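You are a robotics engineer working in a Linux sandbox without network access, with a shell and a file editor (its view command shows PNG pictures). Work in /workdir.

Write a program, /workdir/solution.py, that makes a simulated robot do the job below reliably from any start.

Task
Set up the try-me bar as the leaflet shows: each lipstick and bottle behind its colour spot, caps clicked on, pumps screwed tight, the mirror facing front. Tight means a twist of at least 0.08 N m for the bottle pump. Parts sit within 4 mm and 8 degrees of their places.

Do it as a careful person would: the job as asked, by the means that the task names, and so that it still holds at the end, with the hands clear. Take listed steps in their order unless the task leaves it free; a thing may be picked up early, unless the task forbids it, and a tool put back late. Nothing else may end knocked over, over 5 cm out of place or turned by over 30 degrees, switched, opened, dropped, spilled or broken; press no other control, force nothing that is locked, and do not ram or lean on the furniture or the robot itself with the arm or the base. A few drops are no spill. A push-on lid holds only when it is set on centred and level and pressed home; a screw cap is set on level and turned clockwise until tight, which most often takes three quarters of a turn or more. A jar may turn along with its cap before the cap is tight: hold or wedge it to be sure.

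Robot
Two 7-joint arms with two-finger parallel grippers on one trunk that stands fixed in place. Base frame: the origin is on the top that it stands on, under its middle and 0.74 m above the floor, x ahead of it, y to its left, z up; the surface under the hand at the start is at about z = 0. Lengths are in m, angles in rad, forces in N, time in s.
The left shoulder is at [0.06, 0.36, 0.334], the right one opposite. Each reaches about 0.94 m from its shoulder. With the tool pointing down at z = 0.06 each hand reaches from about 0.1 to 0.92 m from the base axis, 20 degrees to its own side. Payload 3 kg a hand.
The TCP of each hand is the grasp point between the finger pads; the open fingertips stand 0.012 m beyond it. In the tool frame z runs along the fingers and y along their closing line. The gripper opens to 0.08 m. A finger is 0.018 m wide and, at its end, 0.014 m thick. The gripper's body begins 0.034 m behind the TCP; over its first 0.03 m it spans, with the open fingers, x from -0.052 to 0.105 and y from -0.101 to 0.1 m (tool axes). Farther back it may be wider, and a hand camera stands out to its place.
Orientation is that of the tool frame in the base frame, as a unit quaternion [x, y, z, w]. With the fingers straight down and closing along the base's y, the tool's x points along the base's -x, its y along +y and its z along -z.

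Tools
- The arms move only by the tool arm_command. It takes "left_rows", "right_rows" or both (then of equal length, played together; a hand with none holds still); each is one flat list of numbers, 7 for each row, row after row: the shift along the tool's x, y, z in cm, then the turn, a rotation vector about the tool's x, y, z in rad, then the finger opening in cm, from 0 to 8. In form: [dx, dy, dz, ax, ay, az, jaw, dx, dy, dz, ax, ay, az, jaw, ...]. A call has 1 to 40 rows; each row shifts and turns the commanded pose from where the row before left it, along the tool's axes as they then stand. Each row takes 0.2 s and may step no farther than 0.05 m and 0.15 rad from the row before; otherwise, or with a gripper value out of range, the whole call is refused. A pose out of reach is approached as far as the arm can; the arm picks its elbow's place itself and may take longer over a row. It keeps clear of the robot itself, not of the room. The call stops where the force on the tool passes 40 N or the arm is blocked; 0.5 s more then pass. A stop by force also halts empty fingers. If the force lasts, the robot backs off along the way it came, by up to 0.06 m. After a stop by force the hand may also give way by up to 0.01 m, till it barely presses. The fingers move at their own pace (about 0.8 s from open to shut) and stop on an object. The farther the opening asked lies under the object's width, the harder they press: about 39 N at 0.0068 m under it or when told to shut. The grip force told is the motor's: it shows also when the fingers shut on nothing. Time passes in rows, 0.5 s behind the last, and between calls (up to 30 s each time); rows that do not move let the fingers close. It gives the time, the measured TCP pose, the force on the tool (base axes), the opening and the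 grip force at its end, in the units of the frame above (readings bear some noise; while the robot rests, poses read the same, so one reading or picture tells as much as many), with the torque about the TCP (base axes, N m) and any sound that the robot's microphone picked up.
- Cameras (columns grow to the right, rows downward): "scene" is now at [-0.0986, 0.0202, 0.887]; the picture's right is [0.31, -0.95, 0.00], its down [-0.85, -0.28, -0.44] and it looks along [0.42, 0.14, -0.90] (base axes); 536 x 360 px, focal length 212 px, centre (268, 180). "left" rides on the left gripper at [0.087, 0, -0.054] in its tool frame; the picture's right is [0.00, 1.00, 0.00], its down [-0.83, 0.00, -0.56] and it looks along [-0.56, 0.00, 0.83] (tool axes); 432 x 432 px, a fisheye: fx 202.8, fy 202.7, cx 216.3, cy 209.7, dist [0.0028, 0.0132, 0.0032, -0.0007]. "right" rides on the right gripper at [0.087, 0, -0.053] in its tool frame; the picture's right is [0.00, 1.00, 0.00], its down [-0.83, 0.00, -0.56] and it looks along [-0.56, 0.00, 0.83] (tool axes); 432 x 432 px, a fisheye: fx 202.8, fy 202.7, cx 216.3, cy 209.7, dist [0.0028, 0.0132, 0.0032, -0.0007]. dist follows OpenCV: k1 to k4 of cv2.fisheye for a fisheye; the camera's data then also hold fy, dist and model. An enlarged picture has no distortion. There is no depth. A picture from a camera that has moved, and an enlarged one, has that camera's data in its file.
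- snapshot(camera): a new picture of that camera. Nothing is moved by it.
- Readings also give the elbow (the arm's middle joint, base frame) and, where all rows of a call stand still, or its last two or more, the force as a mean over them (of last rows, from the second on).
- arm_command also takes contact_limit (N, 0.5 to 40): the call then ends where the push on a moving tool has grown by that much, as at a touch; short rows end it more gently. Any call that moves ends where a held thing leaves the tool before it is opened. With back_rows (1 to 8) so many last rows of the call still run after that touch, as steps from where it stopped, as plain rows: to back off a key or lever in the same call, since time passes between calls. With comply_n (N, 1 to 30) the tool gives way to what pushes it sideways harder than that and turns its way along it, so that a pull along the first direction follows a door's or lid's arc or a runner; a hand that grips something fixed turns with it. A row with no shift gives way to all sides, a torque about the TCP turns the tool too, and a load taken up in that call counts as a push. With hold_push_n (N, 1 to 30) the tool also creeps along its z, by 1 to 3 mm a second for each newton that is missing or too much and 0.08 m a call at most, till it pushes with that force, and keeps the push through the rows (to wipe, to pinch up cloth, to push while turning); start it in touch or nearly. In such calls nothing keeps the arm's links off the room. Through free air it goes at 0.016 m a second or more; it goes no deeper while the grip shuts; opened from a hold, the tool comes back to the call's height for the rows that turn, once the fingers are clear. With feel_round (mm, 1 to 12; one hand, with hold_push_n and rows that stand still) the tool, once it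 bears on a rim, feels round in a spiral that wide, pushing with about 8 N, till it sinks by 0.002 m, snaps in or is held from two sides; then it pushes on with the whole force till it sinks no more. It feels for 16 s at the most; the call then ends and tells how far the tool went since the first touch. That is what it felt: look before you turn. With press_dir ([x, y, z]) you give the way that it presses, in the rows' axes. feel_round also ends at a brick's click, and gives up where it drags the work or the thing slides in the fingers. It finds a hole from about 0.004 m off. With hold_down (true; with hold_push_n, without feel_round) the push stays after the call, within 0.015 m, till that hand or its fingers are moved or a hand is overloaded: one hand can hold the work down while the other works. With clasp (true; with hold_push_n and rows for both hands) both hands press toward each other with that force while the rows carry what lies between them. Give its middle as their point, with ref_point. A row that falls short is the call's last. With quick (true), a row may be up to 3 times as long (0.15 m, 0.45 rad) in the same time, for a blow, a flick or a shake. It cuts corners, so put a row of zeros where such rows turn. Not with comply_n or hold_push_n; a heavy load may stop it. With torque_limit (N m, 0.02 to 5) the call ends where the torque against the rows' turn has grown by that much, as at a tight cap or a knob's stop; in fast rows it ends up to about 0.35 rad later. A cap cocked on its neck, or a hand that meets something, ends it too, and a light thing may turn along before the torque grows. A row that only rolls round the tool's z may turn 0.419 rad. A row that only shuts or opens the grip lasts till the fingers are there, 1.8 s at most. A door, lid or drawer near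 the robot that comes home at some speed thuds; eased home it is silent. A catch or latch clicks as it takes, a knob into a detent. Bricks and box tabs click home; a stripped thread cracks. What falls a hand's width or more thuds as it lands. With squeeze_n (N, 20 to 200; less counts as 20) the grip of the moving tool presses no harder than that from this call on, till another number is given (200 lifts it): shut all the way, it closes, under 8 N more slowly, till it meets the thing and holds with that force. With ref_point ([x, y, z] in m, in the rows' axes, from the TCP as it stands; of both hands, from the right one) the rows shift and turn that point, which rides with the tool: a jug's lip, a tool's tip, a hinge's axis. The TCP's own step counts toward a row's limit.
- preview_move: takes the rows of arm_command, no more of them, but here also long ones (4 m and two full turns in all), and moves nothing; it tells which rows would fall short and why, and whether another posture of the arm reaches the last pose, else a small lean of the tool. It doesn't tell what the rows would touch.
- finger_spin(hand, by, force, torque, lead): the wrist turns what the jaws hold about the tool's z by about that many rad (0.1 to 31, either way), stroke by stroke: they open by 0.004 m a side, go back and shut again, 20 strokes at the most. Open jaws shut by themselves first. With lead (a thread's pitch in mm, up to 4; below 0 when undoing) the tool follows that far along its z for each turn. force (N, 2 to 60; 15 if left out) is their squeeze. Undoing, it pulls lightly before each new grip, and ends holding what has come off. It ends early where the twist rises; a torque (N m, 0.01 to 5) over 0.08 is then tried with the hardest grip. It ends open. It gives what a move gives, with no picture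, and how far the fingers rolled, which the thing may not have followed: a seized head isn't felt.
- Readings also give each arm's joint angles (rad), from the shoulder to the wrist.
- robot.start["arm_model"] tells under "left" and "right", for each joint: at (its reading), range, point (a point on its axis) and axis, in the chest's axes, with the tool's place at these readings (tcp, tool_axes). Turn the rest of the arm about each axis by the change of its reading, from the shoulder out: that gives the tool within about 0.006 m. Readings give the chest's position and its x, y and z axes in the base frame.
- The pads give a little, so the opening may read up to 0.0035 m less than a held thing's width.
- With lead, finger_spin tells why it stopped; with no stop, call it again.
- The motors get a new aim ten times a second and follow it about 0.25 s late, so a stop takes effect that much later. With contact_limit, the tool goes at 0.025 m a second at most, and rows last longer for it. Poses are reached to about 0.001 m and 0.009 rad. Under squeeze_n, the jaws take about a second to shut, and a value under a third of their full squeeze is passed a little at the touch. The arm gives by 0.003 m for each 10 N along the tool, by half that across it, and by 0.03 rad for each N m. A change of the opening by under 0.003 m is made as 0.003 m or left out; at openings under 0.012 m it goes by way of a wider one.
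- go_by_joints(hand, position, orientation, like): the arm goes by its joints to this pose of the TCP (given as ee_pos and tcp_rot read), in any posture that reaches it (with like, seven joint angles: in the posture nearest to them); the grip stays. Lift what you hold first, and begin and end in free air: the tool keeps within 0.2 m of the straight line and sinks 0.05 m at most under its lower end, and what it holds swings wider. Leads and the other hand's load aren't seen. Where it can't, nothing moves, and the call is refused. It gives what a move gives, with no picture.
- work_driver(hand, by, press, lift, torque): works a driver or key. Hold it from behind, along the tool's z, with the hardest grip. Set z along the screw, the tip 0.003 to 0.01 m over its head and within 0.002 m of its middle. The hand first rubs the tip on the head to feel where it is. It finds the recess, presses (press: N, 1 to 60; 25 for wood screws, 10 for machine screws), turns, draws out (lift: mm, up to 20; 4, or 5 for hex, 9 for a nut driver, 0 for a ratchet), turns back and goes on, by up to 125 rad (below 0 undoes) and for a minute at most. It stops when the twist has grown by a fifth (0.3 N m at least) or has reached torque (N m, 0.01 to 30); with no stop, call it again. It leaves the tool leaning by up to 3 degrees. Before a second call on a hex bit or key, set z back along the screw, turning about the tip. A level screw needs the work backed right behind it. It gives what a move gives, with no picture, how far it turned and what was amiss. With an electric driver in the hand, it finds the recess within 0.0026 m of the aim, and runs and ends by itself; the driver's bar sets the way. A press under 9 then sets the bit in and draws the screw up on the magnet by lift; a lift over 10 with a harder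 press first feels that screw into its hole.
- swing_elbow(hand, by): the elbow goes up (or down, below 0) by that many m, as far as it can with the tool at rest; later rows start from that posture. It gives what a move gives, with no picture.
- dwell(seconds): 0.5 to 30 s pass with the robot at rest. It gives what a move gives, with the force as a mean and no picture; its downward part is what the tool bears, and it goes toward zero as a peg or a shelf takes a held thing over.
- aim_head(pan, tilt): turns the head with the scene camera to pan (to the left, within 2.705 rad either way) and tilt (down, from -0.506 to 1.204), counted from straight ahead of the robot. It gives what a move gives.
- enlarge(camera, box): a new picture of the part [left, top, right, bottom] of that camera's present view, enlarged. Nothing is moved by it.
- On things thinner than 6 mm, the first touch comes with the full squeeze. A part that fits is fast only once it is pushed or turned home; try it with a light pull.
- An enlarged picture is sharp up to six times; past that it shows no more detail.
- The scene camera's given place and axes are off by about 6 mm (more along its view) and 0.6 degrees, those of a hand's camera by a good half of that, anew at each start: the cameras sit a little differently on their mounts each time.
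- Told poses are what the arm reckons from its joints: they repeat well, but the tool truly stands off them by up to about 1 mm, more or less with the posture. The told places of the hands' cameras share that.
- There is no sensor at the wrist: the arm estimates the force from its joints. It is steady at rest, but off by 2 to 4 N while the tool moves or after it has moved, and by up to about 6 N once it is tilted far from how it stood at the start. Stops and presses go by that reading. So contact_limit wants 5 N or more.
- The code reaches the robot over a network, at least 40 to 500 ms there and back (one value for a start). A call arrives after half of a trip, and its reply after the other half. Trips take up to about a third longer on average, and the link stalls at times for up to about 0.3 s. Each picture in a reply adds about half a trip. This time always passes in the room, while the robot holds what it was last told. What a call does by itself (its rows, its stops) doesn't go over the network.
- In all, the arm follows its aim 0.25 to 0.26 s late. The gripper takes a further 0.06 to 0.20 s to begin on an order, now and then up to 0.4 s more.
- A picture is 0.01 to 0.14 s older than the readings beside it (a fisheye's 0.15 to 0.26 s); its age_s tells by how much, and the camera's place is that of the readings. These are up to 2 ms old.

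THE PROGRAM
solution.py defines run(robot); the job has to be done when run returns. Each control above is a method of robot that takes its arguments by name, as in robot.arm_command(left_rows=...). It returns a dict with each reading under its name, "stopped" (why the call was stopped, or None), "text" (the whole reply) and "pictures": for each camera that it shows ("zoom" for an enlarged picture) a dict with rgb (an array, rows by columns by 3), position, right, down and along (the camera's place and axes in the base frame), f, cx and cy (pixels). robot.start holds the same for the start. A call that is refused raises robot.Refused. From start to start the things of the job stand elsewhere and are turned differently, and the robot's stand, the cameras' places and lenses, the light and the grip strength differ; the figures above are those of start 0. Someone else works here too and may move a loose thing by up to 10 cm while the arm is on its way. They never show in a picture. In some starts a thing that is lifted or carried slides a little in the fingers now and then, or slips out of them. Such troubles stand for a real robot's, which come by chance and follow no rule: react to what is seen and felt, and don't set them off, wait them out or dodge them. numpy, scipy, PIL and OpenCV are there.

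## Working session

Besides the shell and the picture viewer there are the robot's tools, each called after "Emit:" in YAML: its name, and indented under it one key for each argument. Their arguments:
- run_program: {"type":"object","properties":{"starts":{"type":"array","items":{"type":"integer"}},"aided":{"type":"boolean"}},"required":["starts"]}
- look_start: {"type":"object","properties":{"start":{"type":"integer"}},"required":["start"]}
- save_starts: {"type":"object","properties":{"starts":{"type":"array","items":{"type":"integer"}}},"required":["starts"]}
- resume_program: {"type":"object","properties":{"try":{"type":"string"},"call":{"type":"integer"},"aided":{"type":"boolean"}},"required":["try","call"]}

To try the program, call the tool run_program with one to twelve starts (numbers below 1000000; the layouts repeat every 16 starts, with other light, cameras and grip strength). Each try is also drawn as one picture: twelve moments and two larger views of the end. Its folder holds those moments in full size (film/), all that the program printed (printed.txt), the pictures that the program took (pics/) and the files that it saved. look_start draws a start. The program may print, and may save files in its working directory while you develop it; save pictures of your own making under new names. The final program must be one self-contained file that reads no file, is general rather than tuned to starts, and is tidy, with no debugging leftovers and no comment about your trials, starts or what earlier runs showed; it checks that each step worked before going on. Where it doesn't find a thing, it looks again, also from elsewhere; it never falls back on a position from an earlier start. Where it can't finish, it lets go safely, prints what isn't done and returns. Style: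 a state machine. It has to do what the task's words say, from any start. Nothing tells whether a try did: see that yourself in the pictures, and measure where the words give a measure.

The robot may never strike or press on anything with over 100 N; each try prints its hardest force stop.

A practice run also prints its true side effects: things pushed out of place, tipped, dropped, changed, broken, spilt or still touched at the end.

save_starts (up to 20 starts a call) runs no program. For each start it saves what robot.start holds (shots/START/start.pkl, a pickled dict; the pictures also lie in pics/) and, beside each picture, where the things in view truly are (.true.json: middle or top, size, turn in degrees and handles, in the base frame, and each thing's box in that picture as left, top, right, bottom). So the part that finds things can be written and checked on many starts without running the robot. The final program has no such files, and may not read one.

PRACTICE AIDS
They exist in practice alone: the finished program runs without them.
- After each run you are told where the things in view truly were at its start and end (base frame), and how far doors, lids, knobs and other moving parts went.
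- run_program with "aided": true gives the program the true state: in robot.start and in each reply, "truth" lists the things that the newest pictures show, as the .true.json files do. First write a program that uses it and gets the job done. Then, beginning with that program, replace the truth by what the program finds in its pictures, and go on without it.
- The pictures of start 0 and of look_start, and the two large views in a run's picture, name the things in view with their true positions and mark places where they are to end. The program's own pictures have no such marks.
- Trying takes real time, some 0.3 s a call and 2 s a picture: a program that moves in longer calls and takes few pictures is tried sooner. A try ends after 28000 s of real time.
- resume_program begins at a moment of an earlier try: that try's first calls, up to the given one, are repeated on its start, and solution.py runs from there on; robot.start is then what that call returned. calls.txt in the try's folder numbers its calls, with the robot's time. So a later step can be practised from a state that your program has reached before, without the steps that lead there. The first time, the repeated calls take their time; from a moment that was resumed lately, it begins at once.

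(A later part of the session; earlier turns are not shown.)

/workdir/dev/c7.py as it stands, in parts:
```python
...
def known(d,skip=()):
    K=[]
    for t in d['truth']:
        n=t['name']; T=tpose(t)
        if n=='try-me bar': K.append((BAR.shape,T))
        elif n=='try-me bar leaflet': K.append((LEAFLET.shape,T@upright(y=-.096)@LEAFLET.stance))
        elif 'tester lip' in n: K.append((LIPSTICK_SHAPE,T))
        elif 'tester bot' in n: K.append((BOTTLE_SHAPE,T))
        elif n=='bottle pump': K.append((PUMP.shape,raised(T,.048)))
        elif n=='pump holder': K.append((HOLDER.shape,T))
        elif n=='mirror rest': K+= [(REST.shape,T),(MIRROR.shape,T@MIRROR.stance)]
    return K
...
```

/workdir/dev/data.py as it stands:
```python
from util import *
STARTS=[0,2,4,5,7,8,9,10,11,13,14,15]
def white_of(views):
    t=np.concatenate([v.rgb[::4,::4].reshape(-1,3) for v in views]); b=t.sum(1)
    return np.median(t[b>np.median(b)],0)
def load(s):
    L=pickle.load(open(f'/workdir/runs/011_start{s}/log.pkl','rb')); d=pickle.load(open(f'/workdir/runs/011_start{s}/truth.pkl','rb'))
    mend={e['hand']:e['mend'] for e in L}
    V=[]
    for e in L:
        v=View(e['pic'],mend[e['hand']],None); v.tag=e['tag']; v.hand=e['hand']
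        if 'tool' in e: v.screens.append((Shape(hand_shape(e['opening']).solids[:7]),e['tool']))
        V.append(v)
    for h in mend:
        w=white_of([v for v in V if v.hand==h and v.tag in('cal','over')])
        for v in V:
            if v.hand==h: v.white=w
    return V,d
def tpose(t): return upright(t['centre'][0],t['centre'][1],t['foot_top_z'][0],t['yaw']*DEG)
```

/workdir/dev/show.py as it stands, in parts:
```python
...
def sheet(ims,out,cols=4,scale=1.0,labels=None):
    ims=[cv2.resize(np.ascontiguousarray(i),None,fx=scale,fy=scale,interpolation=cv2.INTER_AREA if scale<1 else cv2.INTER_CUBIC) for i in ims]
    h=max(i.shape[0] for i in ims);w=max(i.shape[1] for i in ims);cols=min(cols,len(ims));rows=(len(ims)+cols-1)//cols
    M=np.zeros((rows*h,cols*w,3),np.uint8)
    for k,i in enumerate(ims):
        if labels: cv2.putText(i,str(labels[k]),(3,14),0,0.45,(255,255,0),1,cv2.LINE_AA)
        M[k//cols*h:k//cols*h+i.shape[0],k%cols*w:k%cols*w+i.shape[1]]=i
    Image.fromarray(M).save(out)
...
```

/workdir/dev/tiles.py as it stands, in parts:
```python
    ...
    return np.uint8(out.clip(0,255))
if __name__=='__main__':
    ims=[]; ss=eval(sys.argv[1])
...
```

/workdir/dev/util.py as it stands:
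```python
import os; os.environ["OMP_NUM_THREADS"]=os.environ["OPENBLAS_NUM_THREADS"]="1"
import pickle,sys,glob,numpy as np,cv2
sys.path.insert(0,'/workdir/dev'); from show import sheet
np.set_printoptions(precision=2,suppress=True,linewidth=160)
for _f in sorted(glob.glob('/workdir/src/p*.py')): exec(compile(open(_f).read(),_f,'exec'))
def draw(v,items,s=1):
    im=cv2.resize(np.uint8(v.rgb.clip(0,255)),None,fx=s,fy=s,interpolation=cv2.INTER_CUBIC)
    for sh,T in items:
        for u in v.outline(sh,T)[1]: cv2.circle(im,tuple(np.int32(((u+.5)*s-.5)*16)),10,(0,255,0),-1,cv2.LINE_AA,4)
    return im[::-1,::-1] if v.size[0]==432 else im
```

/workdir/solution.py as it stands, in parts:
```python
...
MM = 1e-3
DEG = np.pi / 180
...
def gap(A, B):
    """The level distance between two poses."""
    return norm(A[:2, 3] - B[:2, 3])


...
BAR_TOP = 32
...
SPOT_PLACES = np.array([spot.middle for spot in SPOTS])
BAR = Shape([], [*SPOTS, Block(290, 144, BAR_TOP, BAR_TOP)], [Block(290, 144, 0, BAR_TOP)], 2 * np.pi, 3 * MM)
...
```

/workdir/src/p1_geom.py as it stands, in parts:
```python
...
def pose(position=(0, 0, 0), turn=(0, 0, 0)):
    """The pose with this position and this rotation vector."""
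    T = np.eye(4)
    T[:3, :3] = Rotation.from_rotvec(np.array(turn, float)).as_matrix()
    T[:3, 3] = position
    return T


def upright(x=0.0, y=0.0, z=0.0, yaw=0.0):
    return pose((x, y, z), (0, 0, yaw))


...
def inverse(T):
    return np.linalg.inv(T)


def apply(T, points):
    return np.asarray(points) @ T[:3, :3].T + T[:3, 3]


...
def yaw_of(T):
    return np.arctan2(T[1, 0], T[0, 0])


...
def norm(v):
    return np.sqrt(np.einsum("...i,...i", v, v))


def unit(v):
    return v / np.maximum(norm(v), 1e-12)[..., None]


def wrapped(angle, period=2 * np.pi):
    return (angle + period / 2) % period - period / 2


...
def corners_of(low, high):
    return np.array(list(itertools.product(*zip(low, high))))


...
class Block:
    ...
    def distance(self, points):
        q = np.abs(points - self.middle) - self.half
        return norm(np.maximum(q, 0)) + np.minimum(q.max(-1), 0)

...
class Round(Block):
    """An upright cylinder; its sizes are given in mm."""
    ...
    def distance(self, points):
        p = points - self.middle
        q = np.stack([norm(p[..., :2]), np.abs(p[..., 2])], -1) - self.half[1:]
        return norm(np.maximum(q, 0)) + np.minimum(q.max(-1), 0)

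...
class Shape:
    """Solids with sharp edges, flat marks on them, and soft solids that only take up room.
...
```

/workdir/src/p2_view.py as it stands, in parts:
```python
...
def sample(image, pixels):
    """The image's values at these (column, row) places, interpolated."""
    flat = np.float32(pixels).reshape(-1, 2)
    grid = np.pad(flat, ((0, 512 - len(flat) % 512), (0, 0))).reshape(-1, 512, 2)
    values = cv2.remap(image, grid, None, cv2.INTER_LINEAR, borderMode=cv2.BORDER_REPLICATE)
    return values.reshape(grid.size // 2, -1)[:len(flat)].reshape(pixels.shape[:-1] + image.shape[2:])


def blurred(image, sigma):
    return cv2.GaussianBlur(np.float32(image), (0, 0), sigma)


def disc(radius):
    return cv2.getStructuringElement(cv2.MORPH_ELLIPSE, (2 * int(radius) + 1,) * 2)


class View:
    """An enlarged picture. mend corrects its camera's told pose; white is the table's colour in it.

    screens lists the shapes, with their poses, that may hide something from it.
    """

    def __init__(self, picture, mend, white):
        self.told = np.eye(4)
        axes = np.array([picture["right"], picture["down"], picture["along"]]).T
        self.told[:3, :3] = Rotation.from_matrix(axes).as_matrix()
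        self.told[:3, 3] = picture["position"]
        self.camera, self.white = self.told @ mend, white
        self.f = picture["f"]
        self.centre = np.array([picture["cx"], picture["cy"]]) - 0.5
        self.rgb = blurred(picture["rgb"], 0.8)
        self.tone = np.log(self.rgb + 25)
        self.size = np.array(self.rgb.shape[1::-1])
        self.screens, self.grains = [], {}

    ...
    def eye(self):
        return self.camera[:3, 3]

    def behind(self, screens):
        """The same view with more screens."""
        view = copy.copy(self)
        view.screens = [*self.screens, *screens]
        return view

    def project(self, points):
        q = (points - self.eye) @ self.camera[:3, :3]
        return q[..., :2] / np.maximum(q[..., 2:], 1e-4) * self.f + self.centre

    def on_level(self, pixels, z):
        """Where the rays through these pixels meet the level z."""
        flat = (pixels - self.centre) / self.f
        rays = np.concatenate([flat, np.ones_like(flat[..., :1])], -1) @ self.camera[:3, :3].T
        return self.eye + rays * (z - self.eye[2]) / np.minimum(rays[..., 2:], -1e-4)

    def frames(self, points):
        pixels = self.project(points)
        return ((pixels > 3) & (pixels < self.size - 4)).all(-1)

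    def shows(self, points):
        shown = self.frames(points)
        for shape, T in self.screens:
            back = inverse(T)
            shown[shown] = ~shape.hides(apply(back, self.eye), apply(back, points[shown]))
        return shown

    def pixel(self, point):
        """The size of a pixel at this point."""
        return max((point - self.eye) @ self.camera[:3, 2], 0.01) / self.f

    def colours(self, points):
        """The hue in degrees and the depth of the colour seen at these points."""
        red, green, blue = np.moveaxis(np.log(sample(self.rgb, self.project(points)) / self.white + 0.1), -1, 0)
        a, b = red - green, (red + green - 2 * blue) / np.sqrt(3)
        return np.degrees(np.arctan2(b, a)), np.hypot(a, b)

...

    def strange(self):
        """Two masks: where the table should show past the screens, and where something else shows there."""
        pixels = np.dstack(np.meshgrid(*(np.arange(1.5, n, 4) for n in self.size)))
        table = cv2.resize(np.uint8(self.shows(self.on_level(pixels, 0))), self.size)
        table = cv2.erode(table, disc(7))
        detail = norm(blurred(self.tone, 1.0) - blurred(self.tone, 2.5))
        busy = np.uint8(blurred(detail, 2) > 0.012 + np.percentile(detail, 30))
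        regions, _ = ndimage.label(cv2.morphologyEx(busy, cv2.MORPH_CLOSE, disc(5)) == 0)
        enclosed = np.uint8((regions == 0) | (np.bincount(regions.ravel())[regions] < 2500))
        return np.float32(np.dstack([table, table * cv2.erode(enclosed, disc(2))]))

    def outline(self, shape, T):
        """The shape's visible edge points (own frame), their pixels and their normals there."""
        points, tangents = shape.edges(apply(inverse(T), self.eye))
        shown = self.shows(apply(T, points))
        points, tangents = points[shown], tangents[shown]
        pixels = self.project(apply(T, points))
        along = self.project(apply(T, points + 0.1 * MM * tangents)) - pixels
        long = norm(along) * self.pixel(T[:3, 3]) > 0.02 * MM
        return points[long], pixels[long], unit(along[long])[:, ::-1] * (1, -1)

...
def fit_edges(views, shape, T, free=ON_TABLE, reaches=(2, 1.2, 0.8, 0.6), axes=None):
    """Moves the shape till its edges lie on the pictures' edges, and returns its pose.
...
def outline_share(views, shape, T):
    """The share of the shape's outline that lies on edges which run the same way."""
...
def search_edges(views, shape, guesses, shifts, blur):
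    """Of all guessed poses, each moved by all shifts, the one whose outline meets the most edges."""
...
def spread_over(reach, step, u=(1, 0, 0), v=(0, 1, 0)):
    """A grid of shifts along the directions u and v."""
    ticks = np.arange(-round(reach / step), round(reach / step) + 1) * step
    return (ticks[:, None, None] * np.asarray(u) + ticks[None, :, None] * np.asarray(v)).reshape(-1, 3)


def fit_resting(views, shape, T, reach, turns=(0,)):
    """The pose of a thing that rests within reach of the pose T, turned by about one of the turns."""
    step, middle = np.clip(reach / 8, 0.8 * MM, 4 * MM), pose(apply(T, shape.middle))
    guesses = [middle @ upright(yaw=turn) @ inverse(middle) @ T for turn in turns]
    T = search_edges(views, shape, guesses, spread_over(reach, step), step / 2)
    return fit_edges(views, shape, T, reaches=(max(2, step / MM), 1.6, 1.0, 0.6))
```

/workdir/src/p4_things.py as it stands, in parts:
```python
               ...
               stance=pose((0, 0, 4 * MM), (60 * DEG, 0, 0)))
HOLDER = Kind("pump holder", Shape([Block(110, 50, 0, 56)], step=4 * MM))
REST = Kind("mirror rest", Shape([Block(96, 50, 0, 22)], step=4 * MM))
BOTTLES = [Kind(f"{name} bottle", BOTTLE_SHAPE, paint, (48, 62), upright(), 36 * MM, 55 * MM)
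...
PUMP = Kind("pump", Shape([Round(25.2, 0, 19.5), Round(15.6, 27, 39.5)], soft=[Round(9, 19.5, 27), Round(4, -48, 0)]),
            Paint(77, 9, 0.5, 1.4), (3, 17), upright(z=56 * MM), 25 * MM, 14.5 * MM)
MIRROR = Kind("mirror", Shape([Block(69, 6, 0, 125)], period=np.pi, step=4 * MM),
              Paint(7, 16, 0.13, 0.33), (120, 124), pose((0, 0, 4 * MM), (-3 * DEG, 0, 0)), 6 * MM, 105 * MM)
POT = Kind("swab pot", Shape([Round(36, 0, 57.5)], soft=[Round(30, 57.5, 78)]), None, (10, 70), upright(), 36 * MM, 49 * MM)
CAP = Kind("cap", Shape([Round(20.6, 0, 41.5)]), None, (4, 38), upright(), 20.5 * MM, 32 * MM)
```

View /workdir/v/a.png

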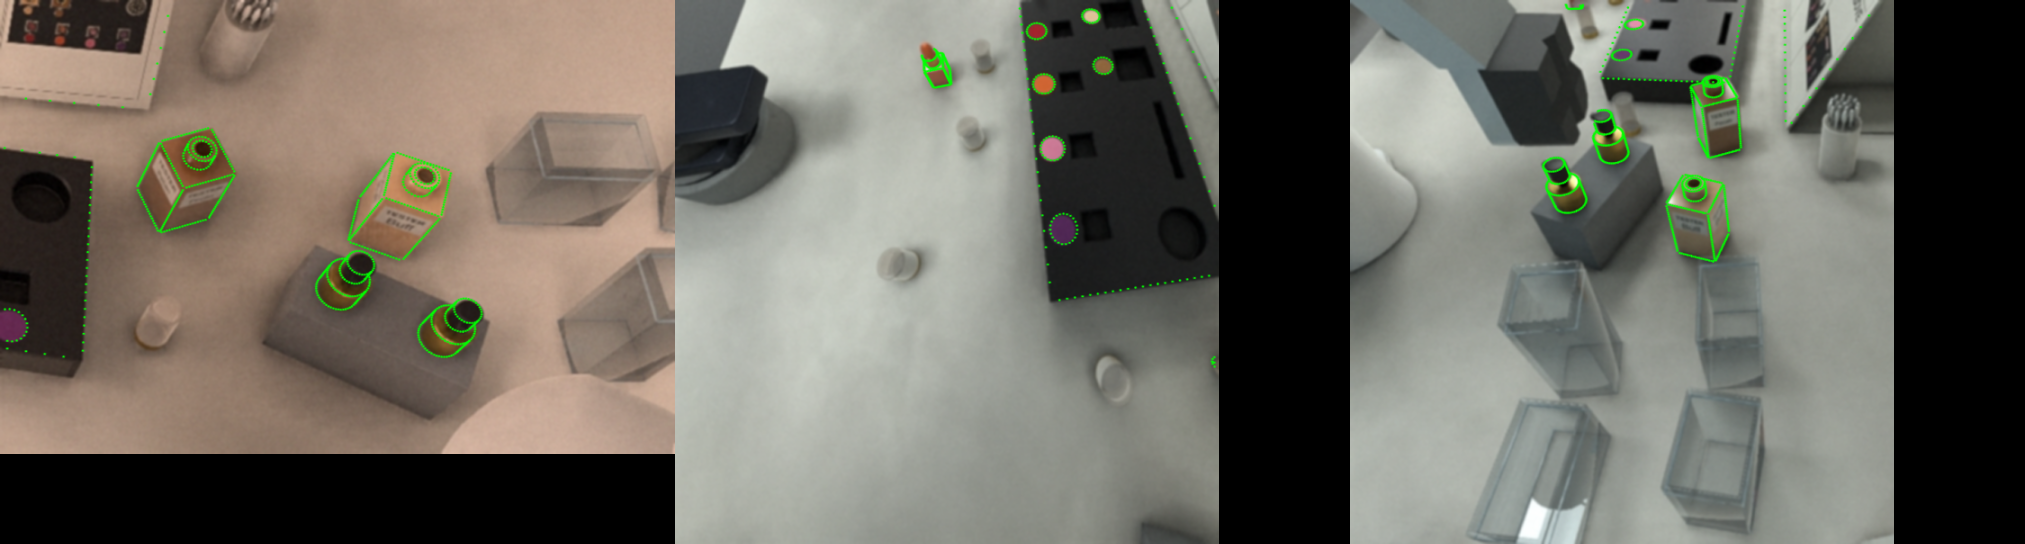

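```bash
cd /workdir && cat > src/p5_find.py <<'E'


# ---------------------------------------------------------------- finding things

CELL = 5 * MM
TABLE_TOP = np.dstack(np.meshgrid(np.arange(0.06, 0.69, CELL), np.arange(-0.58, 0.62, CELL), 0.0))
LEVELS = np.arange(12, 130, 15) * MM
ALIKE = 0.42


def peaks(response, apart, floor, most):
    """The rows and the columns of the highest local maxima."""
    rows, columns = np.nonzero((response >= cv2.dilate(response, disc(apart))) & (response > floor))
    order = np.argsort(-response[rows, columns])[:most]
    return rows[order], columns[order]


def find_bar(view):
    """The bar's pose, from its pattern of bright spots on black, or None."""
    cell, low, high = 2 * MM, TABLE_TOP[0, 0], TABLE_TOP[-1, -1]
    grid = np.dstack(np.meshgrid(np.arange(low[0], high[0], cell), np.arange(low[1], high[1], cell), BAR_TOP * MM))
    plan = sample(view.tone, view.project(grid)).max(-1)
    spotty = (cv2.erode(plan, disc(3)) - cv2.dilate(plan, disc(8) - np.pad(disc(7), 1))).clip(0)
    near_spot = np.minimum(cv2.dilate(spotty, disc(2)), 0.3)
    best, most = None, 1.3
    for a, b in itertools.permutations(grid[peaks(blurred(spotty, 1.5), 5, 0.02, 40)][:, :2], 2):
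        if abs(norm(b - a) - norm(SPOT_PLACES[3] - SPOT_PLACES[0])) < 10 * MM:
            T = upright(*(a + b) / 2, yaw=np.arctan2(*(b - a)[::-1])) @ upright(y=-SPOT_PLACES[0, 1])
            score = sample(near_spot, (apply(T, SPOT_PLACES) - low)[:, :2] / cell).sum()
            if score > most:
                best, most = T, score
    return None if best is None else fit_resting([view], BAR.shape, best, 4 * MM)


def spot_order(view, bar, kinds, spots):
    """The kinds in the order of the spots that have their colours."""
    matches = [kind.paint.matches(view, apply(bar, spots)) for kind in kinds]
    return [kinds[k] for k in linear_sum_assignment(np.log(np.transpose(matches) + 1e-9), maximize=True)[1]]


def painted_places(views, paint, levels, most):
    """The places on the table over which the views agree that this paint shows at these levels."""
    found, count = np.zeros((2, *TABLE_TOP.shape[:2]))
    for view, level in itertools.product(views, levels):
        framed = view.frames(TABLE_TOP + (0, 0, level))
        found[framed] += paint.matches(view, TABLE_TOP[framed] + (0, 0, level))
        count += framed
    return TABLE_TOP[peaks(blurred(found / (count + len(levels) / 2), 1), 5, 0.06, most)]


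def likeness(views, kind, T):
    """How well the views bear out that a thing of this kind has about the pose T, from 0 to 1."""
    share = np.mean([outline_share([view], kind.shape, fit_edges([view], kind.shape, T, reaches=(2, 1)))
                     for view in views])
    if kind.paint is None:
        return share
    axis = apply(T, np.outer(np.linspace(*kind.painted, 12), (0, 0, MM)))
    return share * min(1, 0.3 + 2 * np.mean([kind.paint.matches(view, axis) for view in views]))


def faces_front(views, T):
    """Whether the mirror's glass, and not its painted back, is on the front of the pose T."""
    face, vote = apply(T, spread_over(20 * MM, 10 * MM, (1, 0, 0), (0, 0, 1.8)) + (0, 0, 70 * MM)), 0
    for view in views:
        side = -unit(view.eye - face.mean(0)) @ T[:3, 1]
        vote += side * abs(side) * (0.4 - MIRROR.paint.matches(view, face[view.shows(face)])).sum()
    return vote >= 0


@dataclass(eq=False)
class Thing:
    """A thing on the table; its pose is None while it is lost or in a hand."""
    kind: Kind
    pose: np.ndarray = None


class Table:
    """What is known to be where, and the room that other, unknown things take up."""

    def __init__(self):
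        self.things = [Thing(kind) for kind in (BAR, LEAFLET, *BOTTLES[::-1], *LIPSTICKS, PUMP, PUMP, HOLDER,
                                                MIRROR, REST, POT, CAP, CAP, CAP, CAP)]
        self.bar = self.things[0]
        self.clutter = np.zeros((0, 3))

    def known(self, kind):
        return [thing for thing in self.things if thing.kind is kind and thing.pose is not None]

    def screens(self, *but):
        return [(thing.kind.shape, thing.pose) for thing in self.things if thing.pose is not None and thing not in but]

    def fits(self, thing, T):
        """Whether the other things leave room for this thing's middle in the pose T."""
        shape = thing.kind.shape
        core = apply(T, shape.solids[0].middle)
        return all(other.distance(apply(inverse(at), core)) > 0.6 * shape.solids[0].half.min()
                   for other, at in self.screens(thing)) or thing.kind is REST

    def showing(self, views, thing, T):
        """The sharpest few views that would show most of the thing in the pose T."""
        shape = thing.kind.shape.solids[0]
        body = apply(T, corners_of(shape.middle - 0.7 * shape.half, shape.middle + 0.9 * shape.half))
        views = [view.behind(self.screens(thing)) for view in views if view.frames(body).all()]
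        return sorted((view for view in views if view.shows(body).sum() >= 4), key=lambda view: view.pixel(body[0]))[:4]

    def measure(self, views, thing, T, reach, turns=(0,)):
        """Looks for the thing near the pose T. Returns its likeness (None if hidden) and its pose."""
        views = self.showing(views, thing, T)
        if not views:
            return None, T
        T = fit_resting(views, thing.kind.shape, T, reach, turns)
        if thing.kind is MIRROR and not faces_front(views, T):
            T = fit_resting(views, MIRROR.shape, upright(*T[:2, 3], 0, yaw_of(T) + np.pi) @ MIRROR.stance, 10 * MM)
        return likeness(views, thing.kind, T), T

    def strange_room(self, views):
        """For each place and level, the share of the views that show something unknown there."""
        room = TABLE_TOP[:, :, None] + np.outer(LEVELS, (0, 0, 1))
        votes = np.zeros((*room.shape[:-1], 2))
        for view in views:
            framed = view.frames(room)
            votes[framed] += sample(view.behind(self.screens()).strange(), view.project(room[framed]))
        return votes[..., 1] / (votes[..., 0] + 0.15)

    def guesses(self, views, kind):
        """Poses near which a thing of this kind may stand, each with a reach and turns to search."""
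        turns = np.arange(0, kind.shape.period + DEG, 8 * DEG)
        if kind is HOLDER:
            return [(upright(*pump.pose[:2, 3], 0, yaw) @ upright(x=32 * MM), 6 * MM, np.array([-7, 0, 7]) * DEG)
                    for pump in self.known(PUMP)[:1] for yaw in np.arange(0, 360, 20) * DEG]
        if kind is REST:
            return [(upright(*mirror.pose[:2, 3], 0, yaw_of(mirror.pose)), 8 * MM, np.array([-4, 0, 4]) * DEG)
                    for mirror in self.known(MIRROR)]
        if kind.paint is None:
            filled = self.strange_room(views)[..., LEVELS < kind.shape.high[2] + MM].mean(-1)
            size = kind.width / CELL / 3
            places = TABLE_TOP[peaks(blurred(filled, size) - blurred(filled, 3 * size), 4, 0.1, 16)]
        else:
            places = painted_places(views, kind.paint, np.linspace(*kind.painted, 4) * MM + kind.stance[2, 3], 6)
        return [(pose(place) @ kind.stance, max(12 * MM, kind.shape.high[0]), turns) for place in places]

    def search(self, views):
        """Looks all over the views for the things that are lost."""
        for kind in dict.fromkeys(thing.kind for thing in self.things if thing.pose is None):
            lost = [thing for thing in self.things if thing.kind is kind and thing.pose is None]
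            finds = [self.measure(views, lost[0], *guess) for guess in self.guesses(views, kind)
                     if self.fits(lost[0], guess[0])]
            self.finds[kind] = finds
            for _, T in sorted((find for find in finds if (find[0] or 0) > ALIKE), key=lambda find: -find[0]):
                if lost and self.fits(lost[0], T):
                    lost.pop().pose = T


def find_leaflet(view):
    guesses = [upright(0.5, 0, 0, yaw * DEG) @ LEAFLET.stance for yaw in range(-114, -65, 2)]
    T = search_edges([view], LEAFLET.shape, guesses, spread_over(0.3, 6 * MM, (0.6, 0, 0)), 3 * MM)
    return fit_edges([view], LEAFLET.shape, T, reaches=(6, 4, 2))
E
cat > dev/c9.py <<'E'
import sys,time; sys.path.insert(0,'dev')
from data import *
def limb(a,b,d):
    w=np.array(b)-a; ax=np.cross((0,0,1),unit(w))
    return Shape([Round(d,-d*.4,norm(w)/MM+d*.4)]),pose(a,unit(ax)*np.arccos(unit(w)[2]))
def truths(d,kind):
    n=kind.name
    out=[]
    for t in d['truth']:
        m=t['name'].replace(' tester','').replace('tester ','').replace('bottle pump','pump').replace('lipstick cap','cap').replace('try-me bar leaflet','leaflet')
        if m==n:
            T=tpose(t)
            if kind is LEAFLET: T=T@upright(y=-.096)
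            if kind is MIRROR: T=T@upright(y=-.0033)
            out.append(T)
    return out
def job(s):
    V,d=load(s); t0=time.time()
    arms=[l for g in(1,-1) for l in (limb((.06,.36*g,0),(.06,.36*g,.334),200),limb((.06,.36*g,.334),(.02,.36*g,.655),230),limb((.02,.36*g,.655),(.4,.42*g,.6),220))]
    views=[v.behind(arms if v.tag=='tile' else [arms[0],arms[3]]) for v in V if v.tag in sys.argv[2]]
    tb=Table(); tb.finds={}; tb.bar.pose=d['bar']; tb.things[1].pose=find_leaflet(V[31])
    tb.search(views)
    o=f'{s} {time.time()-t0:.0f}s leaf e{gap(tb.things[1].pose,truths(d,LEAFLET)[0])*1000:.0f} '+''.join(k.name[:2] for k in spot_order(V[21],d['bar'],LIPSTICKS,SPOT_PLACES[:4])+spot_order(V[21],d['bar'],BOTTLES,SPOT_PLACES[4:]))
    for kind,finds in tb.finds.items():
        tr=truths(d,kind)
        if not tr: continue
        err=lambda T:min(gap(T,t) for t in tr)*1000
        good=[max([a for a,T in finds if a and gap(T,t)<.005],default=0) for t in tr]; bad=max([a for a,T in finds if a and err(T)>=5],default=0)
        es=[err(t.pose) if t.pose is not None else 999 for t in tb.things if t.kind is kind]
        ye=''
        if kind.shape.period and es[0]<999:
            y=wrapped(yaw_of(tb.known(kind)[0].pose)-yaw_of(tr[0]),2*np.pi if kind is MIRROR else kind.shape.period)/DEG
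            if abs(y)>3: ye=f'YAW{y:.0f}'
        o+=f' | {kind.name[:3] if kind not in(HOLDER,REST) else kind.name[-4:]} {min(good)*100:.0f}/{bad*100:.0f}'+(f' ERR{max(es):.0f}' if max(es)>4 else '')+ye
    return o
if __name__=='__main__':
  from multiprocessing import Pool
  cv2.setNumThreads(1)
  with Pool(2) as p: print('\n'.join(p.map(job,eval(sys.argv[1]))))
E
python3 dev/c9.py STARTS tile,hand;  python3 dev/c9.py STARTS tile
```

```text
0 13s leaf e3 rucopeplbupe | pec 75/6 | buf 55/10 | rub 61/0YAW-4 | cor 63/0YAW-4 | pet 63/6YAW-3 | plu 66/0YAW-5 | pum 27/11 ERR999 | lder 81/37 | mir 0/33 ERR999 | rest 0/0 ERR999 | swa 42/41 | cap 51/23
2 12s leaf e1 rucopeplbupe | pec 70/4 | buf 71/13 | rub 62/4YAW-3 | cor 64/0 | pet 48/0YAW-4 | plu 66/0 | pum 61/8 | lder 75/28 | mir 41/16 ERR999 | rest 0/0 ERR999 | swa 54/31 | cap 55/32
4 13s leaf e3 rucopeplbupe | pec 67/13 | buf 70/11 | rub 60/0 | cor 57/0 | pet 61/0 | plu 61/0 | pum 62/5 | lder 71/25 | mir 58/14 | rest 74/0 | swa 52/28 | cap 52/32
5 13s leaf e2 rucopeplbupe | pec 75/13 | buf 78/8 | rub 57/6 | cor 63/0 | pet 61/6 | plu 67/0 | pum 29/6 ERR999 | lder 82/36 | mir 62/16 | rest 76/0 | swa 45/25 | cap 56/27
7 13s leaf e2 rucopeplbupe | pec 63/6 | buf 67/7 | rub 57/0 | cor 55/0YAW3 | pet 64/0 | plu 62/0 | pum 65/6 | mir 62/15 | rest 79/0 | swa 54/30 | cap 0/53 ERR5
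8 13s leaf e3 rucopeplbupe | pec 54/60 ERR60YAW-27 | buf 0/38 ERR999 | rub 58/0 | cor 60/0 | pet 58/0YAW-4 | plu 65/0 | pum 59/7 | lder 72/34 | mir 52/9 | rest 72/0 | swa 54/31 ERR4 | cap 55/26
9 14s leaf e3 rucopeplbupe | pec 76/6 | buf 78/9 | rub 68/11YAW4 | cor 63/0 | pet 64/0 | plu 66/11 | pum 72/11 | lder 83/32 | mir 57/6 | rest 81/0 | swa 58/32 | cap 56/30
10 13s leaf e1 rucopeplbupe | pec 67/5 | buf 73/16YAW3 | rub 51/0 | cor 52/0 | pet 61/0 | plu 55/0 | pum 60/7 | lder 66/32 | mir 43/7 | rest 72/0 | swa 0/49 ERR5 | cap 52/27
11 11s leaf e1 rucopeplbupe | pec 55/11 | buf 77/5 | rub 62/0 | cor 65/0 | pet 64/9 | plu 66/0 | pum 29/9 ERR999 | lder 79/38 | mir 0/41 ERR999 | rest 0/0 ERR999 | swa 52/28 | cap 51/31
13 11s leaf e4 rucopeplbupe | pec 67/8 | buf 72/12 | rub 63/0 | cor 59/0 | pet 62/0 | plu 67/0 | pum 40/11 ERR999 | lder 73/31 | mir 41/10 ERR999 | rest 0/0 ERR999 | swa 57/27 | cap 56/35
14 12s leaf e2 rucopeplbupe | pec 61/7 | buf 77/4 | rub 53/0YAW-4 | cor 61/0 | pet 62/0 | plu 66/0 | pum 64/5 | lder 68/28 | mir 35/5 ERR999 | rest 0/0 ERR999 | swa 0/38 ERR999 | cap 51/25
15 14s leaf e2 rucopeplbupe | pec 60/11 | buf 61/5 | rub 62/0 | cor 55/0 | pet 60/0 | plu 64/0 | pum 53/7 | lder 78/32 | mir 53/10 | rest 71/0 | swa 55/32 | cap 51/39
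0 5s leaf e3 rucopeplbupe | pec 85/6 | buf 0/8 ERR999 | rub 67/0 | cor 72/0YAW-3 | pet 68/0 | plu 73/0YAW-4 | pum 41/15 ERR999 | lder 0/38 ERR999 | mir 35/29 ERR999 | rest 0/0 ERR999 | swa 34/40 ERR999 | cap 60/47
2 6s leaf e1 rucopeplbupe | pec 79/6 | buf 70/21 | rub 62/0 | cor 65/0 | pet 67/0YAW-3 | plu 70/0YAW-3 | pum 70/14 | lder 79/31 | mir 0/21 ERR999 | rest 0/0 ERR999 | swa 69/31 | cap 64/39
4 6s leaf e3 rucopeplbupe | pec 80/13 | buf 74/17 | rub 66/8 | cor 58/9 | pet 72/0 | plu 54/0 | pum 69/10 | lder 72/28 | mir 0/12 ERR999 | rest 0/0 ERR999 | swa 68/34 | cap 63/49
5 6s leaf e2 rucopeplbupe | pec 85/8 | buf 83/0 | rub 62/0 | cor 68/0 | pet 68/0 | plu 68/0YAW4 | pum 50/13 | lder 65/21 | mir 65/17 | rest 88/0 | swa 66/31 | cap 35/44 ERR116
7 6s leaf e2 rucopeplbupe | pec 70/19 | buf 76/35 | rub 64/0 | cor 60/0 | pet 67/27 | plu 63/0 | pum 68/11 | mir 0/65 ERR6 | rest 84/0 | swa 63/40 | cap 59/53
8 6s leaf e3 rucopeplbupe | pec 65/7 | buf 77/22 | rub 67/0 | cor 64/0YAW-4 | pet 62/0YAW-3 | plu 69/0 | pum 71/12 | lder 72/38 | mir 0/11 ERR999 | rest 0/0 ERR999 | swa 62/41 ERR4 | cap 56/36
9 6s leaf e3 rucopeplbupe | pec 76/5 | buf 83/30 | rub 73/0YAW3 | cor 69/0 | pet 70/17 | plu 68/0 | pum 78/13 | lder 81/31 | mir 0/16 ERR999 | rest 0/0 ERR999 | swa 72/50 | cap 67/38
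10 5s leaf e1 rucopeplbupe | pec 68/7 | buf 71/25 | rub 70/0 | cor 65/0 | pet 62/0YAW3 | plu 62/0 | pum 72/15 | lder 78/32 | mir 68/8 | rest 78/0 | swa 0/63 ERR5 | cap 65/41
11 6s leaf e1 rucopeplbupe | pec 75/7 | buf 85/28 | rub 72/0 | cor 68/24 | pet 70/0 | plu 74/0 | pum 59/14 | lder 75/29 | mir 39/11 ERR999 | rest 0/0 ERR999 | swa 68/43 | cap 66/48
13 6s leaf e4 rucopeplbupe | pec 81/6 | buf 82/0 | rub 68/0YAW3 | cor 67/0 | pet 69/0YAW3 | plu 71/0 | pum 71/15 | lder 0/33 ERR999 | mir 0/21 ERR999 | rest 0/0 ERR999 | swa 67/40 | cap 59/56
14 6s leaf e2 rucopeplbupe | pec 77/11 | buf 84/22 | rub 70/0YAW3 | cor 63/0 | pet 69/0 | plu 76/0YAW-3 | pum 76/13 | lder 76/31 | mir 52/7 | rest 88/0 | swa 0/32 ERR999 | cap 48/44
15 6s leaf e2 rucopeplbupe | pec 76/20 | buf 69/39 | rub 67/0 | cor 66/35 | pet 69/0 | plu 71/0 | pum 76/12 | lder 78/38 | mir 0/35 ERR999 | rest 0/0 ERR999 | swa 59/43 | cap 68/34
```

```bash
cd /workdir && cat > dev/c8.py <<'E'
import sys,time; sys.path.insert(0,'dev')
from c9 import *
ims=[];lab=[]
for s in (0,14,10,5):
    V,d=load(s)
    T=truths(d,POT)[0]
    n=0
    for v in V:
        if v.tag in('tile','hand') and v.shows(apply(T,POT.shape.corners)).all() and n<4:
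            n+=1
            Q=fit_resting([v],POT.shape,T,.006)
            c=np.int32(v.project(apply(T,POT.shape.middle)))
            detail = blurred(norm(blurred(v.tone, 1.0) - blurred(v.tone, 2.5)),2)
            P=apply(Q,corners_of((-.008,-.008,.064),(.008,.008,.074)))
            im=cv2.getRectSubPix(np.uint8(v.rgb),(110,110),tuple(map(float,c)))
            ims.append(im); lab.append(f'{s}{v.hand[0]} {outline_share([v],POT.shape,Q):.2f} d{np.percentile(sample(detail,v.project(P)),25):.3f} {v.pixel(T[:3,3])*1000:.1f}')
sheet(ims,'v/a.png',8,2,lab)
E
python3 dev/c8.py
```

```text
(no output)
```

View /workdir/v/a.png

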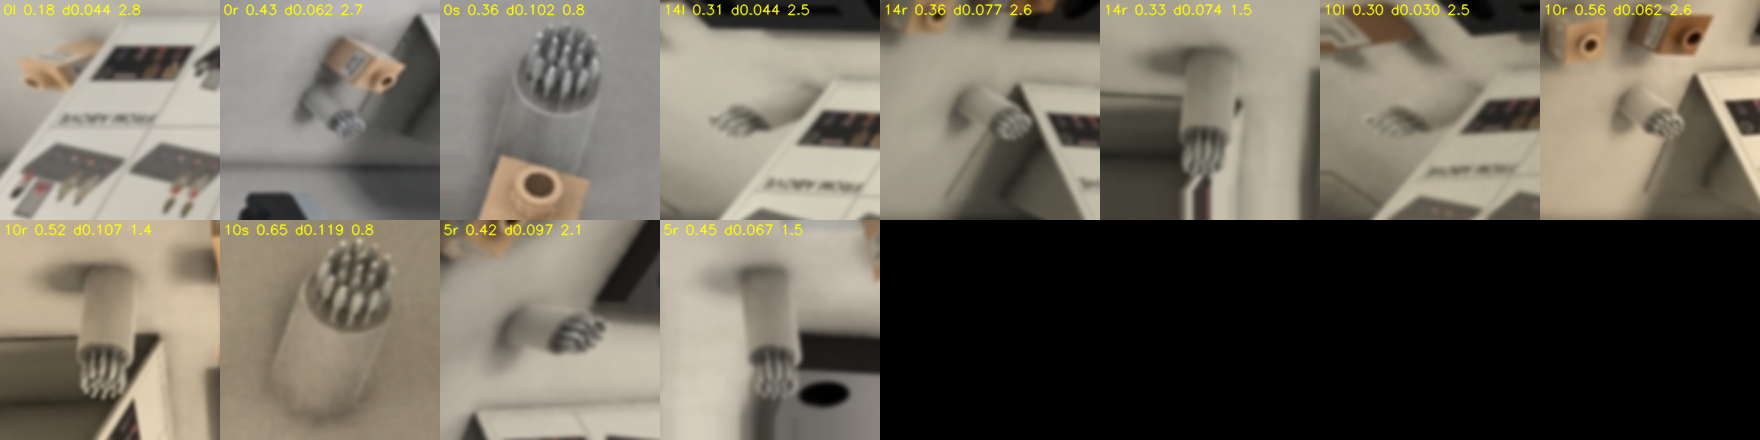

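```bash
cd /workdir && python3 - <<'E'
p='/workdir/src/p2_view.py'; s=open(p).read()
s=s.replace('''class View:''','''def stitched(pictures):
    """One picture from enlarged pictures that a camera took from one place."""
    f = min(picture["f"] for picture in pictures)
    spans = [(np.array([(0, 0), p["rgb"].shape[1::-1]]) - (p["cx"], p["cy"])) * f / p["f"] for p in pictures]
    low, high = np.min(spans, (0, 1)), np.max(spans, (0, 1))
    total = 0
    for picture, span in zip(pictures, spans):
        scale, rgb = f / picture["f"], picture["rgb"]
        weight = np.outer(*(np.bartlett(n + 2)[1:-1] for n in rgb.shape[:2]))[..., None] ** 2
        warp = np.c_[scale * np.eye(2), span[0] - low + (scale - 1) / 2]
        total += cv2.warpAffine(np.dstack([rgb * weight, weight]), warp, np.int32(high - low))
    nearest = ndimage.distance_transform_edt(total[..., 3] == 0, return_distances=False, return_indices=True)
    total = total[tuple(nearest)]
    return dict(pictures[0], rgb=total[..., :3] / total[..., 3:], f=f, cx=-low[0], cy=-low[1])


class View:''')
a=s.index("    def strange(self):"); b=s.index("    def outline(self, shape, T):")
s=s[:a]+'''    def strange(self):
        """Two masks: where the table should show past the screens, and where something else shows there."""
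        pixels = np.dstack(np.meshgrid(*(np.arange(2, n - 2, 5) for n in self.size)))
        table = cv2.erode(cv2.resize(np.uint8(self.shows(self.on_level(pixels, 0))), self.size), disc(7))
        busy = np.uint8(self.detail > 0.011 + np.percentile(self.detail, 30))
        regions, _ = ndimage.label(cv2.morphologyEx(busy, cv2.MORPH_CLOSE, disc(5)) == 0)
        enclosed = np.uint8((regions == 0) | (np.bincount(regions.ravel())[regions] < 4000))
        return np.float32(np.dstack([table, table * cv2.erode(enclosed, disc(2))]))

'''+s[b:]
s=s.replace('''        self.size = np.array(self.rgb.shape[1::-1])
''','''        self.detail = blurred(norm(blurred(self.tone, 1.0) - blurred(self.tone, 2.5)), 2)
        self.size = np.array(self.rgb.shape[1::-1])
''')
open(p,'w').write(s)

p='/workdir/src/p4_things.py'; s=open(p).read()
s=s.replace('''@dataclass(eq=False)
class Kind:''','''class Speckle:
    """The look of a bundle of swabs: colourless and full of fine detail."""

    @staticmethod
    def matches(view, points):
        around = view.project(points)[..., None, :] + spread_over(4, 4)[:, :2]
        return (sample(view.detail, around).min(-1) / 0.04 - 0.7).clip(0, 1) * (view.colours(points)[1] < 0.1)


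@dataclass(eq=False)
class Kind:''')
s=s.replace('''Shape([Round(36, 0, 57.5)], soft=[Round(30, 57.5, 78)]), None, (10, 70)''','''Shape([Round(36, 0, 57.5)], [Round(33, 57.5, 57.5)], [Round(30, 57.5, 78)]),
           Speckle, (64, 76)''')
s=s.replace("(120, 124)","(122, 125)")
open(p,'w').write(s)

p='/workdir/src/p5_find.py'; s=open(p).read()
s=s.replace("return share * min(1, 0.3 + 2 * np.mean([kind.paint.matches(view, axis) for view in views]))","return share * np.sqrt(0.1 + 1.8 * np.mean([kind.paint.matches(view, axis) for view in views]))")
s=s.replace('''        return sorted((view for view in views if view.shows(body).sum() >= 4), key=lambda view: view.pixel(body[0]))[:4]
''','''        views = sorted((view for view in views if view.shows(body).sum() >= 4), key=lambda view: view.pixel(body[0]))
        return views[:3]
''')
a=s.index("    def guesses("); b=s.index("def find_leaflet")
s=s[:a]+'''    def guesses(self, views, kind):
        """Poses near which a thing of this kind may stand, likeliest first, with a reach and turns to search."""
        turns, reach = np.arange(0, kind.shape.period + DEG, 8 * DEG), 14 * MM
        for carrier, (part, seats) in CARRIERS.items():
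            if kind is part:
                return [(thing.pose @ upright(x) @ kind.stance, 5 * MM, [0]) for thing in self.known(carrier) for x in seats]
        if kind in CARRIERS:
            places, reach = painted_places(views, CARRIERS[kind][0]), 44 * MM
        elif kind.paint:
            places = painted_places(views, kind)
        else:
            filled = self.strange_room(views)[..., :3].mean(-1)
            places = TABLE_TOP[peaks(blurred(filled, 1.4) - blurred(filled, 4), 4, 0.1, 40)]
        return [(pose(place) @ kind.stance, reach, turns) for place in places]

    def search(self, views):
        """Looks all over the views for the things that are lost."""
        for kind in dict.fromkeys(thing.kind for thing in self.things if thing.pose is None):
            lost = [thing for thing in self.things if thing.kind is kind and thing.pose is None]
            finds = (self.measure(views, lost[0], *guess) for guess in self.guesses(views, kind)
                     if self.fits(lost[0], guess[0]))
            finds = list(itertools.islice((find for find in finds if find[0] is not None), 2 + 3 * len(lost)))
            self.finds[kind] = finds
            for alike, T in sorted(finds, key=lambda find: -find[0]):
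                if lost and alike > ALIKE and self.fits(lost[0], T):
                    lost.pop().pose = T


'''+s[b:]
s=s.replace('''def painted_places(views, paint, levels, most):
    """The places on the table over which the views agree that this paint shows at these levels."""
''','''def painted_places(views, kind):
    """The places on the table over which the views agree that this kind's paint shows."""
    levels, paint, most = np.linspace(*kind.painted, 4) * MM + kind.stance[2, 3], kind.paint, 40
''')
s=s.replace(" or thing.kind is REST"," or thing.kind is MIRROR").replace("PUMP, PUMP, HOLDER,","HOLDER, PUMP, PUMP,").replace("MIRROR, REST, POT","REST, MIRROR, POT")
open(p,'w').write(s)
p='/workdir/src/p4_things.py'; s=open(p).read()
s=s.replace("0, 56)], step=4 * MM))","0, 56)], period=np.pi, step=4 * MM), stance=upright())").replace("0, 22)], step=4 * MM))","0, 22)], period=np.pi, step=4 * MM), stance=upright())")
s+="CARRIERS = {HOLDER: (PUMP, (-32 * MM, 32 * MM)), REST: (MIRROR, (0,))}\n"
open(p,'w').write(s)
p='/workdir/dev/data.py'; s=open(p).read()
s=s.replace("    V=[]\n","    V=[]\n    L.append(dict(tag='mos',hand='scene',pic=stitched([e['pic'] for e in L if e['tag']=='tile'])))\n    for i in(9,19): L[i]['tag']='wide'\n")
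open(p,'w').write(s)
E
sed -i "s/v.tag=='tile'/v.tag=='mos'/; s/gap(T,t)<.005/gap(T,t)<.007/; s/err(T)>=5/err(T)>=7/; s/max(es)>4/max(es)>5/; s/abs(y)>3/abs(y)>5/" dev/c9.py; python3 dev/c9.py STARTS mos,hand;  python3 dev/c9.py STARTS mos
```

```text
0 9s leaf e3 rucopeplbupe | pec 89/4 | buf 104/26 | rub 54/3YAW-6 | cor 66/4 | pet 72/5 | plu 75/0 | lder 78/16 | pum 30/0 ERR999 | rest 71/38 | mir 88/0 | swa 68/28 | cap 49/26
2 8s leaf e1 rucopeplbupe | pec 85/7 | buf 104/10 | rub 70/5 | cor 73/0 | pet 62/0 | plu 72/5 | lder 76/16 | pum 46/0 | rest 73/28 | mir 88/0 | swa 72/13 | cap 53/26
4 8s leaf e3 rucopeplbupe | pec 89/12 | buf 95/5 | rub 59/0YAW-5 | cor 64/0 | pet 66/0 | plu 65/0 | lder 70/28 | pum 65/0 | rest 61/36 | mir 80/0 | swa 84/13 | cap 51/31
5 8s leaf e2 rucopeplbupe | pec 73/6 | buf 114/6 | rub 71/0 | cor 74/0 | pet 64/5 | plu 75/0 | lder 73/11 | pum 31/0 ERR999 | rest 75/34 | mir 99/0 | swa 66/20 | cap 53/52
7 8s leaf e2 rucopeplbupe | pec 87/10 | buf 98/3 | rub 70/0 | cor 62/0 | pet 79/0 | plu 67/0 | pum 71/0 | rest 70/37 | mir 91/0 | swa 81/14 | cap 46/22
8 9s leaf e3 rucopeplbupe | pec 69/66 | buf 82/2 | rub 59/0 | cor 69/0 | pet 67/4 | plu 69/5 | lder 75/13 | pum 53/0 | rest 67/18 | mir 62/0 | swa 73/18 | cap 48/33
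9 9s leaf e3 rucopeplbupe | pec 103/7 | buf 111/5 | rub 73/12 | cor 75/0 | pet 71/1 | plu 78/12 | lder 81/19 | pum 73/0 | rest 75/27 | mir 98/0 | swa 90/16 | cap 56/28
10 8s leaf e1 rucopeplbupe | pec 84/8 | buf 86/0 | rub 50/0 | cor 55/0 | pet 63/1 | plu 63/0 | lder 73/16 | pum 49/0 | rest 66/28 | mir 85/0 | swa 56/18 | cap 44/29
11 8s leaf e1 rucopeplbupe | pec 73/14 | buf 98/4 | rub 75/2 | cor 75/0 | pet 73/9 | plu 68/0 | lder 72/20 | pum 29/0 ERR999 | rest 65/40 | mir 70/0 | swa 83/25 | cap 50/29
13 9s leaf e4 rucopeplbupe | pec 85/13 | buf 94/15 | rub 68/0 | cor 64/0 | pet 68/0 | plu 69/4 | lder 83/11 | pum 36/0 ERR999 | rest 40/36 ERR999 | mir 0/0 ERR999 | swa 55/18 | cap 54/30
14 9s leaf e2 rucopeplbupe | pec 80/7 | buf 116/2 | rub 49/0YAW-6 | cor 66/0 | pet 70/1 | plu 74/4 | lder 69/24 | pum 65/0 | rest 73/33 | mir 92/0 | swa 47/35 | cap 53/25
15 9s leaf e2 rucopeplbupe | pec 75/7 | buf 96/7 | rub 66/0 | cor 68/0 | pet 73/2 | plu 46/8 | lder 62/19 | pum 52/0 | rest 67/34 | mir 88/0 | swa 76/17 | cap 47/35
0 3s leaf e3 rucopeplbupe | pec 87/7 | buf 115/30 | rub 77/0 | cor 77/0 | pet 73/0 | plu 84/0 | lder 72/0 | pum 44/0 | rest 76/38 | mir 104/0 | swa 66/8 | cap 50/44
2 3s leaf e1 rucopeplbupe | pec 101/6 | buf 95/11 | rub 64/0 | cor 70/0 | pet 70/0 | plu 83/0 | lder 77/0 | pum 69/0 | rest 42/18 | mir 79/0 | swa 99/5 | cap 60/35
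4 3s leaf e3 rucopeplbupe | pec 107/13 | buf 98/17 | rub 72/10 | cor 70/11 | pet 72/0 | plu 56/0 | lder 69/37 | pum 75/0 | rest 75/44 | mir 91/0 | swa 82/6 | cap 50/43
5 4s leaf e2 rucopeplbupe | pec 93/9 | buf 109/9 | rub 66/16 | cor 79/0 | pet 73/0 | plu 76/0 | lder 64/0 | pum 49/0 | rest 75/27 | mir 109/0 | swa 87/15 | cap 35/39 ERR999
7 3s leaf e2 rucopeplbupe | pec 90/17 | buf 102/46 | rub 70/0 | cor 69/0 | pet 75/0 | plu 69/0 | pum 81/0 | rest 43/46YAW5 | mir 76/0 | swa 84/2 | cap 48/45
8 3s leaf e3 rucopeplbupe | pec 78/7 | buf 104/34 | rub 71/0 | cor 76/0 | pet 71/0 | plu 73/0 | lder 78/0 | pum 76/0 | rest 0/39 ERR999 | mir 0/0 ERR999 | swa 81/4 | cap 54/35
9 4s leaf e3 rucopeplbupe | pec 89/5 | buf 107/45 | rub 80/0 | cor 81/0 | pet 80/0 | plu 77/0 | lder 80/0 | pum 88/0 | rest 75/50 | mir 115/0 | swa 89/2 | cap 67/43
10 4s leaf e1 rucopeplbupe | pec 88/8 | buf 92/28 | rub 70/0 | cor 73/0 | pet 70/0 | plu 70/0 | lder 76/0 | pum 76/0 | rest 66/25 | mir 95/0 | swa 87/9 | cap 36/41 ERR999
11 3s leaf e1 rucopeplbupe | pec 94/8 | buf 113/30 | rub 78/0 | cor 75/0 | pet 81/0 | plu 78/0 | lder 73/0 | pum 56/0 | rest 43/40 ERR5YAW6 | mir 84/0 | swa 85/12 | cap 57/42
13 3s leaf e4 rucopeplbupe | pec 108/6 | buf 107/9 | rub 72/0 | cor 74/0 | pet 75/0 | plu 70/0 | lder 84/0 | pum 74/0 | rest 0/30 ERR999 | mir 0/0 ERR999 | swa 77/21 | cap 54/60 ERR333
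14 4s leaf e2 rucopeplbupe | pec 98/8 | buf 116/25 | rub 75/0 | cor 68/0 | pet 70/0 | plu 84/0 | lder 74/0 | pum 79/0 | rest 75/23 | mir 115/0 | swa 74/3 | cap 42/39 ERR999
15 4s leaf e2 rucopeplbupe | pec 93/9 | buf 90/36 | rub 73/0 | cor 80/33 | pet 77/0 | plu 77/0 | lder 78/0 | pum 82/0 | rest 63/53 | mir 81/0 | swa 77/2 | cap 57/34
```

```bash
cd /workdir && cat > dev/c8.py <<'E'
import sys,time; sys.path.insert(0,'dev')
from c9 import *
ims=[];lab=[]
for s in (0,5,10,13,14):
    V,d=load(s)
    arms=[l for g in(1,-1) for l in (limb((.06,.36*g,0),(.06,.36*g,.334),200),limb((.06,.36*g,.334),(.02,.36*g,.655),230),limb((.02,.36*g,.655),(.4,.42*g,.6),220))]
    v=V[-1].behind(arms)
    tb=Table(); tb.finds={}; tb.bar.pose=d['bar']; tb.things[1].pose=find_leaflet(V[31]); tb.search([v])
    for a,T in sorted(tb.finds[CAP],key=lambda f:-f[0])[:7]:
        c=v.project(apply(T,CAP.shape.middle))
        e=min(gap(T,t) for t in truths(d,CAP))
        ims.append(cv2.getRectSubPix(np.uint8(v.rgb),(70,70),tuple(map(float,c)))); lab.append(f'{s} {a:.2f} e{e*1000:.0f} #{[f[0] for f in tb.finds[CAP]].index(a)}')
    T=truths(d,CAP)[0]
    for v in [v for v in V if v.tag=='hand' and v.shows(apply(T,CAP.shape.corners)).all()][:2]:
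        c=v.project(apply(T,CAP.shape.middle)); ims.append(cv2.getRectSubPix(np.uint8(v.rgb),(70,70),tuple(map(float,c)))); lab.append('hand')
sheet(ims,'v/a.png',9,2.6,lab)
E
python3 dev/c8.py
```

```text
(no output)
```

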